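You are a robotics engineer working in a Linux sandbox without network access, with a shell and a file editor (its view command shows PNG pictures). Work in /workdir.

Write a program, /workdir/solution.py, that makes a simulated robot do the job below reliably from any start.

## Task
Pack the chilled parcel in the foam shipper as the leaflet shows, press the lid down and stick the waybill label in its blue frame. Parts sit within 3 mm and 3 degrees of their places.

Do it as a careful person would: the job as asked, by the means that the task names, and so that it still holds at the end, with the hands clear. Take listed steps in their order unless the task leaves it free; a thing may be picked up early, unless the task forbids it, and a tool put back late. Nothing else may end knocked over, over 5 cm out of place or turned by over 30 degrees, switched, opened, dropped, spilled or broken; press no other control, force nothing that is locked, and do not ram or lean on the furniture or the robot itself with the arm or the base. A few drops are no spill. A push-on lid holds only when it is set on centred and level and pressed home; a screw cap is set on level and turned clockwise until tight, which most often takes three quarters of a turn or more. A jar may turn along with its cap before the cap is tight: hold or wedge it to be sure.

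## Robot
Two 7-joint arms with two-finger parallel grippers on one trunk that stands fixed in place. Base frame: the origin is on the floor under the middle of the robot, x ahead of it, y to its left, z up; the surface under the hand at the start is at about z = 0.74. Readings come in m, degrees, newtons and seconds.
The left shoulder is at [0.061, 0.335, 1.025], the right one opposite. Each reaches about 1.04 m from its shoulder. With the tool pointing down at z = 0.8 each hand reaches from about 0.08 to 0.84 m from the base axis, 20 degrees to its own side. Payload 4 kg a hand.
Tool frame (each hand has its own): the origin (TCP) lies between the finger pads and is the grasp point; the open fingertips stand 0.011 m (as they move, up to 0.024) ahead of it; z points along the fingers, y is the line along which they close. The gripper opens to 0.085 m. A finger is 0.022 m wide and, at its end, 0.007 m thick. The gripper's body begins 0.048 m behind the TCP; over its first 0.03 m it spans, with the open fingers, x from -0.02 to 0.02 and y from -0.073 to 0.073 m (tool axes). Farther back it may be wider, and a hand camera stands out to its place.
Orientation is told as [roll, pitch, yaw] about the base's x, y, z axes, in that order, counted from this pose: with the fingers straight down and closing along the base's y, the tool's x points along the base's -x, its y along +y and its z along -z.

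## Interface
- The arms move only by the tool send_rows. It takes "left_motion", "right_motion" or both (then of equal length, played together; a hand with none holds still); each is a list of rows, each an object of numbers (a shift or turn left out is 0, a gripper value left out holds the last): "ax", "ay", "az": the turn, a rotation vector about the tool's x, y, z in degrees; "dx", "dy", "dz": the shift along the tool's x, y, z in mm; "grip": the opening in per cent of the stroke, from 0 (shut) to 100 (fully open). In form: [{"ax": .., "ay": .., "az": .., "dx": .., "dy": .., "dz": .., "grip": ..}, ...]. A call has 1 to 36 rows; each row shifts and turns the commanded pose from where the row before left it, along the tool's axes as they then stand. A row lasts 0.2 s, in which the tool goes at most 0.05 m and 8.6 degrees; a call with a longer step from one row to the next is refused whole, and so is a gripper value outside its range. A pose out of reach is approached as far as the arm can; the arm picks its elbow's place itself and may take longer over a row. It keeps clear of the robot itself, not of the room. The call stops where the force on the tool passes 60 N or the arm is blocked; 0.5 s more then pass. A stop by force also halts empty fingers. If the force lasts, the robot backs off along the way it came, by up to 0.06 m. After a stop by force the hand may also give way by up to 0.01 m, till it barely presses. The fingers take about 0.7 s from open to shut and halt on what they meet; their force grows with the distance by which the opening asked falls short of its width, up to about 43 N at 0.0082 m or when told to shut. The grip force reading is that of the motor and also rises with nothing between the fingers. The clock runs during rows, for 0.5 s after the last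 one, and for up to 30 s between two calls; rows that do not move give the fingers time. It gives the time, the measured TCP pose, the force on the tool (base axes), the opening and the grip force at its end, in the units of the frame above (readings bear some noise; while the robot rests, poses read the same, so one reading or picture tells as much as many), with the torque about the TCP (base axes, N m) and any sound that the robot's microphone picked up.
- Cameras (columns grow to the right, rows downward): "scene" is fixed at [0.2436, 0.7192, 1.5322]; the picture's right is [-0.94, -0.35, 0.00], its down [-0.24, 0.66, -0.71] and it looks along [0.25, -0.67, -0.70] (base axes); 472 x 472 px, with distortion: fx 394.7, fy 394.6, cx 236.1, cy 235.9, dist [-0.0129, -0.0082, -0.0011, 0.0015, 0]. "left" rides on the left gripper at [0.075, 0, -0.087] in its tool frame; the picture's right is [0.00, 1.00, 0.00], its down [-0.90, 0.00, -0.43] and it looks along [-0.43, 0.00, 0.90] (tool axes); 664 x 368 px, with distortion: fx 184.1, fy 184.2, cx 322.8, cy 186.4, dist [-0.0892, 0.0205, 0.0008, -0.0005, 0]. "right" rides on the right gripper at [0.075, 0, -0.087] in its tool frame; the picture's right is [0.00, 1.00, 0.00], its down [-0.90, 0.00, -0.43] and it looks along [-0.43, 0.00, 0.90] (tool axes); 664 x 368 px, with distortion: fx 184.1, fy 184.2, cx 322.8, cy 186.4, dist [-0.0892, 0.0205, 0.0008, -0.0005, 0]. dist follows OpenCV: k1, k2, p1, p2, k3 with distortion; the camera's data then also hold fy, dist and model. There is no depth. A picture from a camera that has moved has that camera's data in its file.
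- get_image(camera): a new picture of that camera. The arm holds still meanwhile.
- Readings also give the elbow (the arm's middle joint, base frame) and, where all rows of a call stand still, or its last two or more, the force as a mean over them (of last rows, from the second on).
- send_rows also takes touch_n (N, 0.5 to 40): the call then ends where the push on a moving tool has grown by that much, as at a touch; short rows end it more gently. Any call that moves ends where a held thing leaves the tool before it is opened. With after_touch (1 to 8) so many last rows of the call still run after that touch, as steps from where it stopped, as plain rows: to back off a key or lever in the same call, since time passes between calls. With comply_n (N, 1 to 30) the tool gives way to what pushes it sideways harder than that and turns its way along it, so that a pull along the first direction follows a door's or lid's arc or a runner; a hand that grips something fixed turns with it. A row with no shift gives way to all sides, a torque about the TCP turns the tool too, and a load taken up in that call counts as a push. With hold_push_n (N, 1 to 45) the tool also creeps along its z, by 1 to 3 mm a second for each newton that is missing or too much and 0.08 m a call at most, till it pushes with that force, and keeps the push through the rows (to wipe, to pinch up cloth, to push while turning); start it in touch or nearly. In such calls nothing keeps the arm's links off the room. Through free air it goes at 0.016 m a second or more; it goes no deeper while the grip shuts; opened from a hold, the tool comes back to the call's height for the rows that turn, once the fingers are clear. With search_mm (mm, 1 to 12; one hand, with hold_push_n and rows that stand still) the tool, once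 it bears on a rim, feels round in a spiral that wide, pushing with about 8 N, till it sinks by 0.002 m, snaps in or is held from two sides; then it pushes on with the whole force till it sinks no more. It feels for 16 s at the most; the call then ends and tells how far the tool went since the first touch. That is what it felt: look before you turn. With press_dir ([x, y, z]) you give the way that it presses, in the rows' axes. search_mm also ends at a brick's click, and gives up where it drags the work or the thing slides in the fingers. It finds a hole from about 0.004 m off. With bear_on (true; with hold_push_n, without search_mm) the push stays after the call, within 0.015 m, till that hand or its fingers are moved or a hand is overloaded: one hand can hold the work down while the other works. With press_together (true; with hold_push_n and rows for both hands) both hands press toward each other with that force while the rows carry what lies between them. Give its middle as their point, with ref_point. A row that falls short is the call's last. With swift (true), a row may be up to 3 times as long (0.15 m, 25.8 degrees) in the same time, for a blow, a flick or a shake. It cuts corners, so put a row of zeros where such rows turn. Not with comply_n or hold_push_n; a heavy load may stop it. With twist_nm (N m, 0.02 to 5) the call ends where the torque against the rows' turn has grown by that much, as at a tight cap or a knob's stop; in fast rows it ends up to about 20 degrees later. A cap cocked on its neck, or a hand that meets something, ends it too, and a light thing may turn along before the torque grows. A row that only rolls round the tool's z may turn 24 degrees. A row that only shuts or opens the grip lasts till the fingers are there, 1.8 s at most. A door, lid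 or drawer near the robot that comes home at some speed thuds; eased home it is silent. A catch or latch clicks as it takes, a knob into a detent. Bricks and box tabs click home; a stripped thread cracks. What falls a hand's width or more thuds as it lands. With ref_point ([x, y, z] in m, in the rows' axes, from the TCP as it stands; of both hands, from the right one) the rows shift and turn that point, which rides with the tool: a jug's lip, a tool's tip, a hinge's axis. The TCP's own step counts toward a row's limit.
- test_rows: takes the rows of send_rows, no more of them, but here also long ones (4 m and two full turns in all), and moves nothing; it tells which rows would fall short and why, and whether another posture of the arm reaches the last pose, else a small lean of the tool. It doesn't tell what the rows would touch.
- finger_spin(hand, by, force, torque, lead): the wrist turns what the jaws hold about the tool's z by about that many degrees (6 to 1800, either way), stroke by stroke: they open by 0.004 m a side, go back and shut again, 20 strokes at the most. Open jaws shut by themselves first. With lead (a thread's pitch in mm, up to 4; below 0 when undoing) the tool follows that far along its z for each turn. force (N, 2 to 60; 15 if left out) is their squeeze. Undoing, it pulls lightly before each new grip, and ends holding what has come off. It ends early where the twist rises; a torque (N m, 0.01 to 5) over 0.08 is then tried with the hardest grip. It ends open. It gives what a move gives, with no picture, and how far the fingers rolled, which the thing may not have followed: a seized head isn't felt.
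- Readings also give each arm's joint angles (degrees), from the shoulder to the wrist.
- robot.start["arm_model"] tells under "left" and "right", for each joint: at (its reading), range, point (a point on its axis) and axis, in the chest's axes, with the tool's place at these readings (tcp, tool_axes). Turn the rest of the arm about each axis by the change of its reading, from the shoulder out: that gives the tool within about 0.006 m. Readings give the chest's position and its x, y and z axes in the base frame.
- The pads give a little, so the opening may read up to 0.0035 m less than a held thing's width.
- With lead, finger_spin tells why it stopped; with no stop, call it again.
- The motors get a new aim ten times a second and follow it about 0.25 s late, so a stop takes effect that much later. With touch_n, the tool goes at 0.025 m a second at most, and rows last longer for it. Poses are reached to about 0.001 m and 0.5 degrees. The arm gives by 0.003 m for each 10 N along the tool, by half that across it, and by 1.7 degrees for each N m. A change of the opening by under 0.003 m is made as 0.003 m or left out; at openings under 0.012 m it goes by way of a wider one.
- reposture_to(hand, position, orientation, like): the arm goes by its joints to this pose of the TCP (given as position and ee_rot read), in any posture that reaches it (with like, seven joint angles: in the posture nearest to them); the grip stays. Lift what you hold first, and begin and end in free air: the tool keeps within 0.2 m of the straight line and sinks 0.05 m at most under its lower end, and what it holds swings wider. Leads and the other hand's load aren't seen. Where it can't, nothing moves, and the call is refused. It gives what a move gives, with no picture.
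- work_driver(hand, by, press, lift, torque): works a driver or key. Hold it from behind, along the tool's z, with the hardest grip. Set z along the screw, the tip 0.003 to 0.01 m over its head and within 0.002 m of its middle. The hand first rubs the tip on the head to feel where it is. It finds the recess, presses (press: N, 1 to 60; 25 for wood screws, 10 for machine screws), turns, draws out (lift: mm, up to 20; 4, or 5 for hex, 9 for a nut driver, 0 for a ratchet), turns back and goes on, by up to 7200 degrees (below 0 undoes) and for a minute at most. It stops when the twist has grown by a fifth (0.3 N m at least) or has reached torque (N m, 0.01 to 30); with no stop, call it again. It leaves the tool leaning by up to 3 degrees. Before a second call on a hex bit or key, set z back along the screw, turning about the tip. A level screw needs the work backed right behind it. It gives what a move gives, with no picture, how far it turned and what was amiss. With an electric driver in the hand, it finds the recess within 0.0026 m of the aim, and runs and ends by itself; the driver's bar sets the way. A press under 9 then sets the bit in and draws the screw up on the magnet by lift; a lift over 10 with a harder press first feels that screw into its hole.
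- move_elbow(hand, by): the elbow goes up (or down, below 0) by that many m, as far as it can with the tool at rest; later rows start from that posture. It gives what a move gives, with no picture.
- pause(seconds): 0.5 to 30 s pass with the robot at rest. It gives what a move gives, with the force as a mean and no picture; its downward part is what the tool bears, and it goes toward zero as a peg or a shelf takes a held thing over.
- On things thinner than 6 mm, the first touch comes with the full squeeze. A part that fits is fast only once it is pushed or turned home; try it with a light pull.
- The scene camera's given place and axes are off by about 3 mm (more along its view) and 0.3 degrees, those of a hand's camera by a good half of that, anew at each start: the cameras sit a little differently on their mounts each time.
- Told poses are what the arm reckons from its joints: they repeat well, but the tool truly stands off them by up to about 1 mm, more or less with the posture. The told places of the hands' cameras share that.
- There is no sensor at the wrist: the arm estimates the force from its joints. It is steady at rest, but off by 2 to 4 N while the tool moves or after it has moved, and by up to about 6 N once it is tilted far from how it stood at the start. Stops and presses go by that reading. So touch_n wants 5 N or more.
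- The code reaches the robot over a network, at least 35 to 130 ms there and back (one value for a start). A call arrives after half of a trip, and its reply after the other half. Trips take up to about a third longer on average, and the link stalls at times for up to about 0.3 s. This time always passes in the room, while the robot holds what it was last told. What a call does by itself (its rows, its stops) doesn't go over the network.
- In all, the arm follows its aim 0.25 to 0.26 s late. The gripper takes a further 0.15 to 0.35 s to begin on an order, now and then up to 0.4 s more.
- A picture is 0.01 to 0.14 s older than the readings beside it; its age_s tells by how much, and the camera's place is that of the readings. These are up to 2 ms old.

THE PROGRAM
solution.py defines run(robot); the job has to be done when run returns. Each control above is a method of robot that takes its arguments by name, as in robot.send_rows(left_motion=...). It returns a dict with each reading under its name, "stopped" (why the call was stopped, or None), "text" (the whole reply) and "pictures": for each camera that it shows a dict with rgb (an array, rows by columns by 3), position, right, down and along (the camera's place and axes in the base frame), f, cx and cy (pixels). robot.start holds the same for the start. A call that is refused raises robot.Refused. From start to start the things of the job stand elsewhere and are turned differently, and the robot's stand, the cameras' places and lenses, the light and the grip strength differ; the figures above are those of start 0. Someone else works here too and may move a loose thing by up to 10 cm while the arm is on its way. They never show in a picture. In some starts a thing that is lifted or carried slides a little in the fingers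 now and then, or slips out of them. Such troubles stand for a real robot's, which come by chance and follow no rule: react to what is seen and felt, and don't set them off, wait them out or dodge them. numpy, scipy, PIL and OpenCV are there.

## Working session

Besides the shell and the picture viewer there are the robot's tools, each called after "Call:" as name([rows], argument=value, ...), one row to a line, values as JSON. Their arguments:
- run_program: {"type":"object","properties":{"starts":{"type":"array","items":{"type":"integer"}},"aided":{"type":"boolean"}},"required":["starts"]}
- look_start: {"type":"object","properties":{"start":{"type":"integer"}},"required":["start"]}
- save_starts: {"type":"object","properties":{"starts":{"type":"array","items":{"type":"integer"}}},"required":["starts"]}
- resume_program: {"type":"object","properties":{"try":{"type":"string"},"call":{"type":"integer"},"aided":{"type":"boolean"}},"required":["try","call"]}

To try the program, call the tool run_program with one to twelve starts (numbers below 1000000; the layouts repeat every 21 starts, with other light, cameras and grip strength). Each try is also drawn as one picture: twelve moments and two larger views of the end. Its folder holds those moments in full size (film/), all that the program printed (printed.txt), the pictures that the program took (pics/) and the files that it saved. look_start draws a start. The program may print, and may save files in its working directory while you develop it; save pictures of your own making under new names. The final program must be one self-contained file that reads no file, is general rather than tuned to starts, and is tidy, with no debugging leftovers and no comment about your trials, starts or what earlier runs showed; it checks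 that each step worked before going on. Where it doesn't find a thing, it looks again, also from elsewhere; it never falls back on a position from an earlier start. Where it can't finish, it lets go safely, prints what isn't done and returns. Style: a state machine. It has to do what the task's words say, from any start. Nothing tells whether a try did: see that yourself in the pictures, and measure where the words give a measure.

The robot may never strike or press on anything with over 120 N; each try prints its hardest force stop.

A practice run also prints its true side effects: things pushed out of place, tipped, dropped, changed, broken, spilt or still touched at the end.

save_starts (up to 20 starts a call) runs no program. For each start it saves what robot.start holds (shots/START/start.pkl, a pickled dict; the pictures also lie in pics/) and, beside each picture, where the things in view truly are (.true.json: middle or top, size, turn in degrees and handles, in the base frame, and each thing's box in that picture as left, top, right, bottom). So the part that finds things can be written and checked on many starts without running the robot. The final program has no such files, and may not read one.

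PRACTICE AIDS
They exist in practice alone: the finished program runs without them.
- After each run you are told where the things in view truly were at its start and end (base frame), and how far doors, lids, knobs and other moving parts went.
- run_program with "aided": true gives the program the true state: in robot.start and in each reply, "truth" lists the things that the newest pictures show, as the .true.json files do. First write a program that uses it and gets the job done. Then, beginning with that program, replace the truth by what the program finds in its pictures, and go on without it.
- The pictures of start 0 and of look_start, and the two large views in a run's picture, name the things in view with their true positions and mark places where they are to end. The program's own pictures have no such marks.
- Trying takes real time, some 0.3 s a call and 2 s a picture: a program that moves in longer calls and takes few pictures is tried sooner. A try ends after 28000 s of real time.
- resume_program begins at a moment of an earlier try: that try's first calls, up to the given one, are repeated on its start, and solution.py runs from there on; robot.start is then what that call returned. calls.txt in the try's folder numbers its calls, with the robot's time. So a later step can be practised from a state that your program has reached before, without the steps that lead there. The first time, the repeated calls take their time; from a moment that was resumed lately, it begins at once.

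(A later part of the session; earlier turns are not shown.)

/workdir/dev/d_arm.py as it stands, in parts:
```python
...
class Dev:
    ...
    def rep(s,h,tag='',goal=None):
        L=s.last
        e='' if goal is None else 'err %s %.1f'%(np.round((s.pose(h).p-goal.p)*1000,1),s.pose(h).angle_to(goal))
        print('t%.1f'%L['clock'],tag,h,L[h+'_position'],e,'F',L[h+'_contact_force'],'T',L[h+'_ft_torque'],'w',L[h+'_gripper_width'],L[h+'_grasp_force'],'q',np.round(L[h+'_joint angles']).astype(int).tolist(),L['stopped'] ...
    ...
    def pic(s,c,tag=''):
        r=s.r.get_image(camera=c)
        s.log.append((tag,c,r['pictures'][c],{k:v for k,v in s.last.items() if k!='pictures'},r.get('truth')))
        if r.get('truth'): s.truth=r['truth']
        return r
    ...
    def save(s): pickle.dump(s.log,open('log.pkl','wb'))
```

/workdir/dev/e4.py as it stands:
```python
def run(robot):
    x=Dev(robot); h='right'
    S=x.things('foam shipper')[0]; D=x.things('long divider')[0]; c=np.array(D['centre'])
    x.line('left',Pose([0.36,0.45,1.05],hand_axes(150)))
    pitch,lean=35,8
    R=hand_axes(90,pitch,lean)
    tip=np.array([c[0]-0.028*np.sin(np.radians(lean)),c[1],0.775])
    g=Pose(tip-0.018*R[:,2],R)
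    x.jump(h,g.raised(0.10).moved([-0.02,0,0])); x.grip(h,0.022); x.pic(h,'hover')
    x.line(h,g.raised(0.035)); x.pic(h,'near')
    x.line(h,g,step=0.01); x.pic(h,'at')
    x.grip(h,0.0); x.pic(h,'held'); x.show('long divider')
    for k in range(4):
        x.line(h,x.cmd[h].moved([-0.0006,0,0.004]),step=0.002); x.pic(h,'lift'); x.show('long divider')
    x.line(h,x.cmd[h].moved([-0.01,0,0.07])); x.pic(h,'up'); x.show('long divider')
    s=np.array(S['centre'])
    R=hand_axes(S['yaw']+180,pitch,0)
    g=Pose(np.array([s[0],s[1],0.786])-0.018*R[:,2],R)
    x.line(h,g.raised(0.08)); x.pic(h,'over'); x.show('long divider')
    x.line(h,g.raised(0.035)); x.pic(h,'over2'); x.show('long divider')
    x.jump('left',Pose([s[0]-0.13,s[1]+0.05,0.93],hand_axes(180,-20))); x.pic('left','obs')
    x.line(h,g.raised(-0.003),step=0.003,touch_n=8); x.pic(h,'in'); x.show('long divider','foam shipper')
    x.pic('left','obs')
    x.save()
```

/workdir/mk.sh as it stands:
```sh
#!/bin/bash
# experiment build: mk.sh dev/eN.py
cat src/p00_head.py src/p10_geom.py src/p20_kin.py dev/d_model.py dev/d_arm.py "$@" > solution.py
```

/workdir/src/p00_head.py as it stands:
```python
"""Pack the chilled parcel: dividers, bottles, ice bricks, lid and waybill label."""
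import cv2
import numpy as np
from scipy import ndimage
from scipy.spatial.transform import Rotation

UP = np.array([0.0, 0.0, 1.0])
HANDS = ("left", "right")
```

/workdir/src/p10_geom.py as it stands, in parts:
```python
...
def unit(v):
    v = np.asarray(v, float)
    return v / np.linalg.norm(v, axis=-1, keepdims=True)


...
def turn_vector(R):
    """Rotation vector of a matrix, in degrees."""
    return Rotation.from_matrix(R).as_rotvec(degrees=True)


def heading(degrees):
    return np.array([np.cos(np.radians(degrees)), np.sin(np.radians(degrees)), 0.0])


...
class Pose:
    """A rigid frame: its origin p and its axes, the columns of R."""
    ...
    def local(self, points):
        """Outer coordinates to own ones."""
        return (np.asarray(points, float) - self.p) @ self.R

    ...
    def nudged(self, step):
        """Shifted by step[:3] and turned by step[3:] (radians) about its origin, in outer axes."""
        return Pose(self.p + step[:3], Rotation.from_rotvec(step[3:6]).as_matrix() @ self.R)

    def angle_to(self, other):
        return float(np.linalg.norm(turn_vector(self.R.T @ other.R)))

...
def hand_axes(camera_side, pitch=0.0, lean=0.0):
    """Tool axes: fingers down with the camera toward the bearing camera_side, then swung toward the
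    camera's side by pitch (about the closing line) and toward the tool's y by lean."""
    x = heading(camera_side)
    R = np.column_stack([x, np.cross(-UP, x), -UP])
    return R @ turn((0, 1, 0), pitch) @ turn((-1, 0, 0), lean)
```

View /workdir/v/a.png

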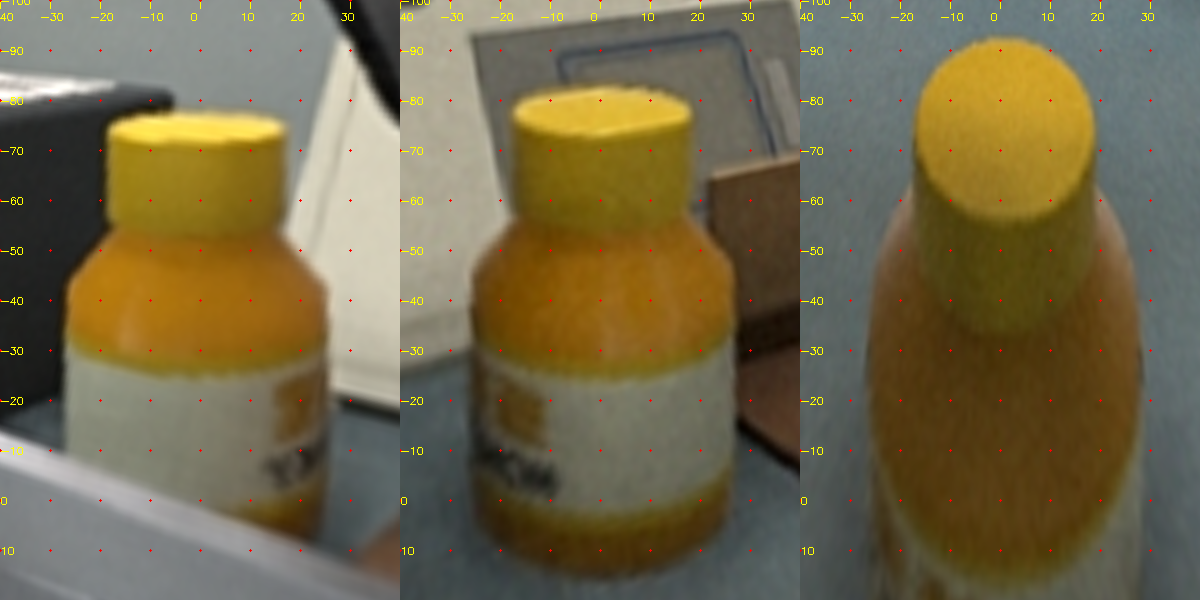

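```bash
cd /workdir && cat > src/p05_const.py <<'E'

# Sizes in metres. A thing's origin is the middle of its underside, its x its long level axis.
TABLE = 0.740
SHIPPER_HALF = (0.1365, 0.078)          # outside of the shipper and of the lid
CAVITY_HALF = (0.119, 0.0605)
CROSS_WALL = 0.090                      # the walls between the bottles' bay and the brick pockets
FLOOR, WALL_TOP, LEDGE, LIP = 0.0155, 0.042, 0.054, 0.063
LID_TOP, HANDLE_TOP = 0.056, 0.074
HANDLE_AT, HANDLE_HALF = 0.103, (0.010, 0.035)
FRAME_HALF, FRAME_LINE = (0.074, 0.055), 0.003
LABEL_HALF, LABEL_LEVEL = (0.065, 0.046), 0.075
RACK_HALF, RACK_TOP, RACK_PITCH = (0.100, 0.058), 0.005, 0.038
FULL_OPENING = 0.085
E
cat > src/p25_hand.py <<'E'


# ---------------------------------------------------------------- the hand's shape

def box_corners(x, y, z):
    return np.array([(a, b, c) for a in x for b in y for c in z], float)


def tip_ahead(opening):
    """How far the fingertips stand ahead of the TCP: they swing forward as they shut."""
    return np.sqrt(0.05715 ** 2 - (opening / 2 - 0.005) ** 2) - 0.0325


def finger_sections(opening):
    """Cross sections of one finger from its tip back to the palm, each as four corners in tool axes."""
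    y, tip = opening / 2, tip_ahead(opening)
    rows = [(tip, y, y + 0.007, 0.011), (tip - 0.019, y, y + 0.010, 0.011), (tip - 0.036, y, y + 0.016, 0.014),
            (tip - 0.050, 0.6 * y, y + 0.030, 0.020), (-0.062, 0.0, 0.054 + 0.45 * y, 0.020),
            (-0.085, 0.0, 0.054 + 0.45 * y, 0.020)]
    return [box_corners((-x, x), (inner, outer), (z,)) for z, inner, outer, x in rows]


def hand_points(opening):
    """Points over the fingers, palm, wrist and camera in tool axes, for checking the room around them."""
    s = finger_sections(opening)
    finger = np.vstack(s + [(a + b) / 2 for a, b in zip(s, s[1:])])
    finger = np.vstack([finger, finger * [0, 1, 1]])
    ring = np.array([heading(a) for a in range(0, 360, 30)])
    return np.vstack([finger, finger * [1, -1, 1]]
                     + [ring * r - UP * z for z, r in ((0.085, 0.038), (0.12, 0.044), (0.17, 0.047),
                                                       (0.22, 0.047), (0.27, 0.047), (0.32, 0.05))]
                     + [box_corners((0.058,), (-0.02, 0.02), (-0.092,)),
                        box_corners((0.092,), (-0.02, 0.02), (-0.076,)),
                        box_corners((0.106,), (-0.02, 0.02), (-0.105,)),
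                        box_corners((0.085,), (-0.046, 0, 0.046), (-0.150, -0.185)),
                        box_corners((-0.062,), (-0.025, 0.025), (-0.090, -0.135))])
E
cat > src/p30_view.py <<'E'


# ---------------------------------------------------------------- pictures

def ramp(value, low, high):
    return np.clip((value - low) / (high - low), 0, 1)


def excess(a, b):
    return (a - b) / (a + b + 8)


# Picture planes in which edges are looked for, and masks that tell how much a pixel is of a colour.
PLANES = {
    "light": lambda r, g, b: 0.45 * r + 0.4 * g + 0.15 * b,
    "red": lambda r, g, b: r - g,
    "yellow": lambda r, g, b: g - b,
    "blue": lambda r, g, b: b - r,
    "brown": lambda r, g, b: r - b,
    "is white": lambda r, g, b: ramp(np.minimum(r, b), 105, 140),
    "is paper": lambda r, g, b: ramp(cv2.dilate(np.minimum(r, b), np.ones((2, 2))), 125, 175),
    "is red": lambda r, g, b: ramp(excess(r, g), 0.2, 0.3),
    "is yellow": lambda r, g, b: ramp(excess(np.minimum(r, g), b), 0.3, 0.42),
    "is blue": lambda r, g, b: ramp(excess(b, r), 0.21, 0.3),
    "is ink": lambda r, g, b: ramp(b - r - cv2.medianBlur(b - r, 5), 2, 14),
    "is brown": lambda r, g, b: (ramp(excess(r, b), 0.06, 0.14) * ramp(excess(r, g), 0.03, 0.07)
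                                 * ramp(excess(r, g), 0.32, 0.24) * ramp(excess(g, b), 0.48, 0.38)),
}
TABLE_COLOUR = np.array([91.0, 108.0, 120.0])


class View:
    """One picture with its camera. `mount` corrects the camera's told place, in the camera's own axes;
    `gain` evens out its colours; `clear` marks the pixels that show the room."""

    def __init__(self, picture, mount=None, gain=1.0):
        self.rgb = (np.asarray(picture["rgb"]) * gain).astype(np.float32)
        axes = np.column_stack([picture["right"], picture["down"], picture["along"]])
        self.told = Pose(picture["position"], Rotation.from_matrix(axes).as_matrix())
        self.camera = self.told @ (mount or Pose())
        self.focal = np.array([picture["f"], picture.get("fy", picture["f"])])
        self.centre = np.array([picture["cx"], picture["cy"]])
        self.dist = np.asarray(picture.get("dist", np.zeros(5)), float)
        self.clear = np.zeros(self.rgb.shape[:2], np.float32)
        self.clear[2:-2, 2:-2] = 1
        self.planes = {}

    def pixels(self, q):
        """Pixels of points in the camera's axes; those behind it land far outside the picture."""
        ahead = q[..., 2] > 0.01
        xy = np.clip(q[..., :2] / np.where(ahead, q[..., 2], 1.0)[..., None], -5, 5)
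        x, y = xy[..., 0], xy[..., 1]
        k1, k2, p1, p2, k3 = self.dist
        r = x * x + y * y
        g = 1 + r * (k1 + r * (k2 + r * k3))
        bent = np.stack([x * g + 2 * p1 * x * y + p2 * (r + 2 * x * x),
                         y * g + 2 * p2 * x * y + p1 * (r + 2 * y * y)], -1)
        return np.where((ahead & (r < 6))[..., None], bent * self.focal + self.centre, -1000.0)

    def project(self, points):
        return self.pixels(self.camera.local(points))

    def hide(self, points, margin=2):
        """Marks the picture of the convex body round these points as not clear."""
        share = np.linspace(0, 1, 4)[:, None, None, None]
        uv = self.project((points[:, None] * share + points[None] * (1 - share)).reshape(-1, 3))
        uv = uv[uv[:, 0] > -999]
        if len(uv) > 2:
            hull = cv2.convexHull(np.round(uv).astype(np.int32))
            cv2.fillConvexPoly(self.clear, hull, 0)
            cv2.polylines(self.clear, [hull], True, 0, 2 * margin)

    def hide_fingers(self, tool, opening):
        sections = finger_sections(opening)
        for a, b in zip(sections, sections[1:]):
            for side in (1, -1):
                self.hide(tool.at(np.vstack([a, b]) * [1, side, 1]))

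    def plane(self, name):
        if name not in self.planes:
            self.planes[name] = np.ascontiguousarray(PLANES[name](*cv2.split(self.rgb)), np.float32)
        return self.planes[name]

    @staticmethod
    def sample(image, uv):
        uv = np.asarray(uv, np.float32)
        if uv.ndim == 3:
            return cv2.remap(image, uv, None, cv2.INTER_LINEAR)
        return cv2.remap(image, uv[None], None, cv2.INTER_LINEAR)[0]

    def sees(self, points):
        return self.sample(self.clear, self.project(points)) > 0.99

    def table_colours(self):
        """The colours of the pixels that look like the bare table."""
        x, y = np.meshgrid(np.arange(0.28, 0.8, 0.012), np.arange(-0.5, 0.45, 0.012))
        points = np.column_stack([x.ravel(), y.ravel(), np.full(x.size, TABLE)])
        colours = self.sample(self.rgb, self.project(points))[self.sees(points)]
        blueness = excess(colours[:, 2], colours[:, 0])
        return colours[(blueness > 0.03) & (blueness < 0.26) & (colours[:, 1] > 1.05 * colours[:, 0])]
E
cat > src/p35_fit.py <<'E'


# ---------------------------------------------------------------- fitting shapes to pictures

class Edges:
    """Points on a thing's edges, in its own axes, each with the edge's direction and the side on which
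    the picture plane is brighter."""

    def __init__(self, plane, points, along, bright, least=3.0):
        self.plane, self.points, self.along, self.bright, self.least = plane, points, along, bright, least

    def only(self, keep):
        return Edges(self.plane, self.points[keep], self.along[keep], self.bright[keep], self.least)


def rectangle(plane, half, z, bright_inside=True, pitch=0.006, trim=0.004):
    """The edges of a level rectangle."""
    points, along, inward = [], [], []
    for axis in (0, 1):
        run = np.linspace(trim - half[axis], half[axis] - trim, max(3, int(2 * half[axis] / pitch)))
        t, n = np.eye(3)[axis], np.eye(3)[1 - axis]
        for sign in (-1, 1):
            points.append(run[:, None] * t + sign * half[1 - axis] * n + z * UP)
            along.append(np.tile(t, (len(run), 1)))
            inward.append(np.tile(-sign * n, (len(run), 1)))
    return Edges(plane, np.vstack(points), np.vstack(along), np.vstack(inward) * (1 if bright_inside else -1))


def silhouette(plane, pieces, eye, pitch=0.003):
    """The outline, seen from `eye`, of convex pieces that are brighter than what lies behind them."""
    ahead = unit(np.vstack(pieces).mean(0) - eye)
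    across = np.linalg.svd(ahead[None])[2][1:]

    def flat(points):
        return (100 * (points - eye) @ across.T / np.maximum((points - eye) @ ahead, 1e-3)[:, None]).astype(np.float32)

    rings = [piece[cv2.convexHull(flat(piece), returnPoints=False)[:, 0]] for piece in pieces]
    points, along, bright = [], [], []
    for ring, piece in zip(rings, pieces):
        others = [flat(other) for other in rings if other is not ring]
        for a, b in zip(ring, np.roll(ring, -1, 0)):
            count = max(1, round(np.linalg.norm(b - a) / pitch))
            run = a + (b - a) * ((np.arange(count) + 0.5) / count)[:, None]
            for point, (u, v) in zip(run, flat(run).tolist()):
                if all(cv2.pointPolygonTest(other, (u, v), True) < -0.3 for other in others):
                    points.append(point)
                    along.append(b - a)
                    bright.append(piece.mean(0) - point)
    points, along, bright = (np.reshape(v, (-1, 3)) for v in (points, along, bright))
    return Edges(plane, points, unit(along), unit(bright), least=6.0)


class Trace:
    """Where a picture shows a thing's edges: each point's step, looked for within `reach` pixels across it."""

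    def __init__(self, view, edges, pose, reach):
        self.view, self.looked = view, 0
        self.points, self.uv, self.normal = np.zeros((0, 3)), np.zeros((0, 2)), np.zeros((0, 2))
        if len(edges.points):
            edges = edges.only(view.sees(pose.at(edges.points)))
        if len(edges.points):
            self.measure(edges, pose, reach)

    def measure(self, edges, pose, reach):
        view, world = self.view, pose.at(edges.points)
        uv = view.project(world)
        along = unit(view.project(world + 1e-4 * edges.along @ pose.R.T) - uv + 1e-9)
        normal = along[:, ::-1] * [1, -1]
        side = ((view.project(world + 1e-4 * edges.bright @ pose.R.T) - uv) * normal).sum(1)
        normal *= np.where(side < 0, -1, 1)[:, None]
        steps = np.arange(-reach - 1.5, reach + 1.51, 0.5)
        line = uv[:, None] + steps[:, None] * normal[:, None]
        profile = sum(view.sample(view.plane(edges.plane), line + k * along[:, None]) for k in (-0.7, 0, 0.7)) / 3
        slope = (profile[:, 4:] + profile[:, 3:-1] - profile[:, 1:-3] - profile[:, :-4]) / 3
        clear = view.sample(view.clear, line[:, 3:-3]) > 0.99
        steps, rows = steps[3:-3], np.arange(len(uv))
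        peaks = slope[:, 1:-1] * (clear & (slope[:, 1:-1] >= slope[:, :-2]) & (slope[:, 1:-1] > slope[:, 2:]))
        best = np.argmax(peaks * np.exp(-0.5 * (steps / reach) ** 2), 1)
        before, at, after = (slope[rows, best + k] for k in range(3))
        offset = steps[best] + 0.25 * np.clip((after - before) / np.maximum(2 * at - before - after, 1e-6), -1, 1)
        found = peaks[rows, best] > edges.least
        self.looked = len(uv)
        self.points, self.uv, self.normal = edges.points[found], (uv + offset[:, None] * normal)[found], normal[found]

    def misses(self, pose, camera=None):
        seen = self.view.pixels((camera or self.view.camera).local(pose.at(self.points)))
        return ((seen - self.uv) * self.normal).sum(1)


def traces(shape, pose, views, reach):
    found = [Trace(view, edges, pose, reach) for view in views for edges in shape(pose.local(view.camera.p))]
    return [t for t in found if t.looked]


def solve(misses, start, scale, rounds=3):
    """Robust least squares. `misses(x)` is in pixels; x counts in expected spreads, which hold it near 0."""
    x = np.array(start, float)
    for _ in range(rounds):
        r = misses(x)
        J = np.column_stack([(misses(x + 1e-3 * e) - r) / 1e-3 for e in np.eye(len(x))])
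        w = 1 / (1 + (r / scale) ** 2) ** 2
        x -= np.linalg.solve(J.T @ (J * w[:, None]) + np.eye(len(x)), J.T @ (w * r) + x)
    return x


def freedoms(*ways):
    """The ways in which a fit may move a thing: ("shift", direction, metres) or ("turn", axis, degrees)."""
    return np.array([np.r_[unit(v) * size, 0, 0, 0] if way == "shift" else np.r_[0, 0, 0, unit(v) * np.radians(size)]
                     for way, v, size in ways])


ON_LEVEL = freedoms(("shift", (1, 0, 0), 0.01), ("shift", (0, 1, 0), 0.01), ("turn", UP, 8))


class Fit:
    """A shape fitted to pictures: its pose, how many edge points could be seen and the share that agree."""

    def __init__(self, shape, guess, views, free=ON_LEVEL, reaches=(5, 3, 2)):
        x, self.pose, found = np.zeros(len(free)), guess, []
        for reach in reaches:
            found = traces(shape, self.pose, views, reach)
            if not found:
                break
            x = solve(lambda x: np.concatenate([t.misses(guess.nudged(x @ free)) for t in found]), x, reach / 2.5)
            self.pose = guess.nudged(x @ free)
        self.seen = sum(t.looked for t in found)
        self.share = sum(int((np.abs(t.misses(self.pose)) < 1.0).sum()) for t in found) / max(self.seen, 1)

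    def good(self, share=0.55, seen=20):
        return self.share >= share and self.seen >= seen


def calibrate(views, things, mount):
    """Finds a hand camera's mount error from pictures of level things, given as (shape, pose) pairs."""
    spread = np.array([0.002, 0.002, 0.002, 0.004, 0.004, 0.004])
    x = np.r_[np.r_[mount.p, np.radians(turn_vector(mount.R))] / spread, np.zeros(3 * len(things))]

    def unpack(x):
        return (Pose().nudged(x[:6] * spread),
                [pose.nudged(step @ ON_LEVEL) for (_, pose), step in zip(things, x[6:].reshape(-1, 3))])

    def misses(x):
        mount, poses = unpack(x)
        return np.concatenate([np.zeros(0)] + [t.misses(pose, t.view.told @ mount)
                                               for pose, group in zip(poses, found) for t in group])

    for reach in (6, 4, 2, 2):
        mount, poses = unpack(x)
        for view in views:
            view.camera = view.told @ mount
        found = [traces(shape, pose, views, reach) for (shape, _), pose in zip(things, poses)]
        x = solve(misses, x, reach / 3)
    return unpack(x)[0], (np.abs(misses(x)) < 0.7).sum() / max(sum(t.looked for group in found for t in group), 1)


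class Layer:
    """A level cut through a thing, for the search: a rounded rectangle with a band that shows the mask's
    colour and a band that doesn't. Bands count from the outline outward."""

    def __init__(self, mask, z, half, radius=0.0, shows=(-1, -0.001), lacks=(0.003, 0.010), centre=0.0):
        self.mask, self.z, self.half, self.radius = mask, z, np.array(half), radius
        self.shows, self.lacks, self.centre = shows, lacks, centre

    def kernel(self, yaw, cell):
        n = int((np.hypot(*self.half) + abs(self.centre) + 0.014) / cell)
        fine = (np.arange(-3 * n - 1, 3 * n + 2) * cell / 3).astype(np.float32)
        c, s = np.float32(heading(yaw)[:2])
        a = np.abs(fine[:, None] * c + fine * s - np.float32(self.centre)) - np.float32(self.half[0] - self.radius)
        b = np.abs(fine * c - fine[:, None] * s) - np.float32(self.half[1] - self.radius)
        d = np.hypot(np.maximum(a, 0), np.maximum(b, 0)) + np.minimum(np.maximum(a, b), 0) - self.radius
        shows, lacks = ((d > low) & (d < high) for low, high in (self.shows, self.lacks))
        kernel = (shows / shows.sum() - lacks / lacks.sum()).astype(np.float32)
        return 9 * cv2.resize(kernel, (2 * n + 1, 2 * n + 1), interpolation=cv2.INTER_AREA)


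def search(layers, yaws, views, area, base, cell, count):
    """The likeliest places of a thing that stands on the level `base` within the area (x0, x1, y0, y1)."""
    rim = max(np.hypot(*layer.half) for layer in layers)
    xs, ys = np.arange(area[0] - rim, area[1] + rim, cell), np.arange(area[2] - rim, area[3] + rim, cell)
    grid = np.stack(np.meshgrid(xs, ys, [0.0], indexing="ij"), -1)[:, :, 0]
    maps = []
    for layer in layers:
        points = grid + UP * (base + layer.z)
        total, weight = np.zeros(grid.shape[:2], np.float32), np.full(grid.shape[:2], 0.01, np.float32)
        for view in views:
            uv, rays = view.project(points), view.camera.p - points
            w = view.sample(view.clear, uv) * rays[..., 2] / np.linalg.norm(rays, axis=-1) ** 2
            total += w * view.sample(view.plane(layer.mask), uv)
            weight += w
        maps.append(total / weight)
    scores = np.array([sum(cv2.filter2D(level, -1, layer.kernel(yaw, cell), borderType=cv2.BORDER_CONSTANT)
                           for layer, level in zip(layers, maps)) for yaw in yaws]) / len(layers)
    best, which = scores.max(0), scores.argmax(0)
    inside = (grid[..., 0] >= area[0]) & (grid[..., 0] <= area[1]) & (grid[..., 1] >= area[2]) & (grid[..., 1] <= area[3])
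    peaks = np.argwhere((best == ndimage.maximum_filter(best, int(0.03 / cell))) & (best > 0.15) & inside)
    peaks = sorted(peaks.tolist(), key=lambda ij: -best[ij[0], ij[1]])[:count]
    return [(Pose.flat(xs[i], ys[j], base, yaws[which[i, j]]), float(best[i, j])) for i, j in peaks]
E
cat > src/p40_kinds.py <<'E'


# ---------------------------------------------------------------- the things of the job

def circle(radius, z, count=28):
    return np.array([radius * heading(360 * (k + 0.5) / count) + z * UP for k in range(count)])


def slab(half, bottom, top):
    return box_corners((-half[0], half[0]), (-half[1], half[1]), (bottom, top))


def facing(edges, eye, least):
    """Keeps the edges from whose dark side the eye looks, by at least the slope `least`."""
    rays = eye - edges.points
    return edges.only(-(rays * edges.bright).sum(1) > least * rays[:, 2])


SHIPPER_OUTSIDE = rectangle("light", SHIPPER_HALF, LEDGE)
SHIPPER_INSIDE = rectangle("light", CAVITY_HALF, LIP, bright_inside=False)
LID_OUTSIDE = rectangle("light", SHIPPER_HALF, LID_TOP)
FRAME = [rectangle("blue", np.add(FRAME_HALF, FRAME_LINE / 2), LID_TOP, trim=0.007),
         rectangle("blue", np.subtract(FRAME_HALF, FRAME_LINE / 2), LID_TOP, bright_inside=False, trim=0.007)]
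LABEL_EDGES = rectangle("light", LABEL_HALF, 0.0, pitch=0.004)
RACK_EDGES = rectangle("brown", RACK_HALF, RACK_TOP)
BOTTLE_PIECES = [np.vstack([circle(0.0175, 0.078), circle(0.0175, 0.058)]),
                 np.vstack([circle(0.017, 0.058), circle(0.026, 0.045), circle(0.026, 0.034)])]


def shipper_shape(eye):
    return [facing(SHIPPER_OUTSIDE, eye, -1.0), facing(SHIPPER_INSIDE, eye, 0.15)]


def lid_shape(eye):
    return [LID_OUTSIDE] + FRAME


def rack_shape(eye):
    rays = eye - RACK_EDGES.points
    return [RACK_EDGES.only((rays * RACK_EDGES.bright).sum(1) < 0.3 * rays[:, 2])]


class Kind:
    """What a kind of thing measures and looks like. `shape(eye)` gives the edges to fit, `layers` the cuts
    to search with, `period` the turn after which it looks the same (None: any)."""

    def __init__(self, name, half, height, shape, layers=(), period=180, base=TABLE):
        self.name, self.half, self.height, self.shape = name, half, height, shape
        self.layers, self.period, self.base = layers, period, base

    def find(self, views, area, count=1):
        """Up to `count` fits of such things standing in the area, the best first."""
        large = max(self.half) > 0.05
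        yaws = np.arange(0, self.period, 4 if large else 10) if self.period else [0.0]
        fits = [(Fit(self.shape, pose, views), score) for pose, score in
                search(self.layers, yaws, views, area, self.base, 0.004 if large else 0.003, count + 3)]
        found = []
        for fit, _ in sorted(fits, key=lambda pair: -pair[0].share - pair[1]):
            if fit.good(0.45) and all(np.linalg.norm(fit.pose.p - other.pose.p) > 0.025 for other in found):
                found.append(fit)
        return found[:count]


def bottle_kind(name, colour):
    layers = [Layer("is " + colour, z, (r, r), r) for z, r in ((0.077, 0.0175), (0.042, 0.026))]
    return Kind(name, (0.026, 0.026), 0.078, lambda eye: [silhouette(colour, BOTTLE_PIECES, eye)], layers, None)


def divider_kind(name, length):
    half = (length / 2, 0.0015)
    return Kind(name, half, 0.044, lambda eye: [silhouette("brown", [slab(half, 0, 0.044)], eye)])


SHIPPER = Kind("shipper", SHIPPER_HALF, LIP, shipper_shape,
               [Layer("is white", LEDGE, SHIPPER_HALF, shows=(-0.015, -0.002)),
                Layer("is white", LIP, CAVITY_HALF, shows=(0.001, 0.008), lacks=(-0.010, -0.002))])
LID = Kind("lid", SHIPPER_HALF, HANDLE_TOP, lid_shape,
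           [Layer("is white", LID_TOP, SHIPPER_HALF, shows=(-0.03, -0.002)),
            Layer("is ink", LID_TOP, FRAME_HALF, shows=(-0.002, 0.002), lacks=(0.006, 0.012))])
LABEL = Kind("label", LABEL_HALF, 0.0005, lambda eye: [LABEL_EDGES],
             [Layer("is paper", 0.0, LABEL_HALF, shows=(-0.012, -0.001))], base=TABLE + LABEL_LEVEL)
RACK = Kind("rack", RACK_HALF, 0.013, rack_shape, [Layer("is brown", RACK_TOP, RACK_HALF, shows=(-0.03, -0.002))])
CHILLI = bottle_kind("chilli sauce bottle", "red")
HONEY = bottle_kind("honey bottle", "yellow")
BRICK = Kind("ice brick", (0.0275, 0.0095), 0.068,
             lambda eye: [silhouette("blue", [slab((0.027, 0.009), 0.0005, 0.0675)], eye)],
             [Layer("is blue", z, (0.0275, 0.0095)) for z in (0.066, 0.035, 0.003)])
LONG_DIVIDER = divider_kind("long divider", 0.179)
SHORT_DIVIDER = divider_kind("short divider", 0.118)
E
cat > dev/e5.py <<'E'
def both(x,gl,gr):
    def rows(h,g):
        # pure roll the long way is not needed here
        return g
    n=14
    out={}
    for h,g in (('left',gl),('right',gr)):
        a=x.cmd[h]; rv=turn_vector(a.R.T@g.R); n=max(n,int(np.ceil(np.linalg.norm(rv)/8.3))) if np.linalg.norm(rv)>20 else n
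    if x.cmd['left'].angle_to(gl)<5: n=7
    for h,g in (('left',gl),('right',gr)):
        a=x.cmd[h]; rv=turn_vector(a.R.T@g.R); R=a.R; o=[]
        for i in range(n):
            d=R.T@(g.p-a.p)/n*1000
            o.append(dict(zip(('dx','dy','dz','ax','ay','az'),map(float,np.r_[d,rv/n])))); R=R@Rotation.from_rotvec(rv/n,degrees=True).as_matrix()
        out[h+'_motion']=o; x.cmd[h]=g
    x.last=x.r.send_rows(**out)
    for h in HANDS: x.rep(h,'both',x.cmd[h])
def run(robot):
    x=Dev(robot)
    for c in ('left','right','scene'): x.log.append(('start',c,robot.start['pictures'][c],{k:v for k,v in robot.start.items() if k!='pictures'},robot.start.get('truth')))
    for yl,yr in ((0.18,-0.2),(0.42,-0.45)):
        both(x,Pose([0.56,yl,1.03],hand_axes(270)),Pose([0.56,yr,1.03],hand_axes(90)))
        x.pic('left','survey'); x.pic('right','survey')
    x.pic('scene','survey')
    x.save()
E
./mk.sh dev/e5.py
```

```text
(no output)
```

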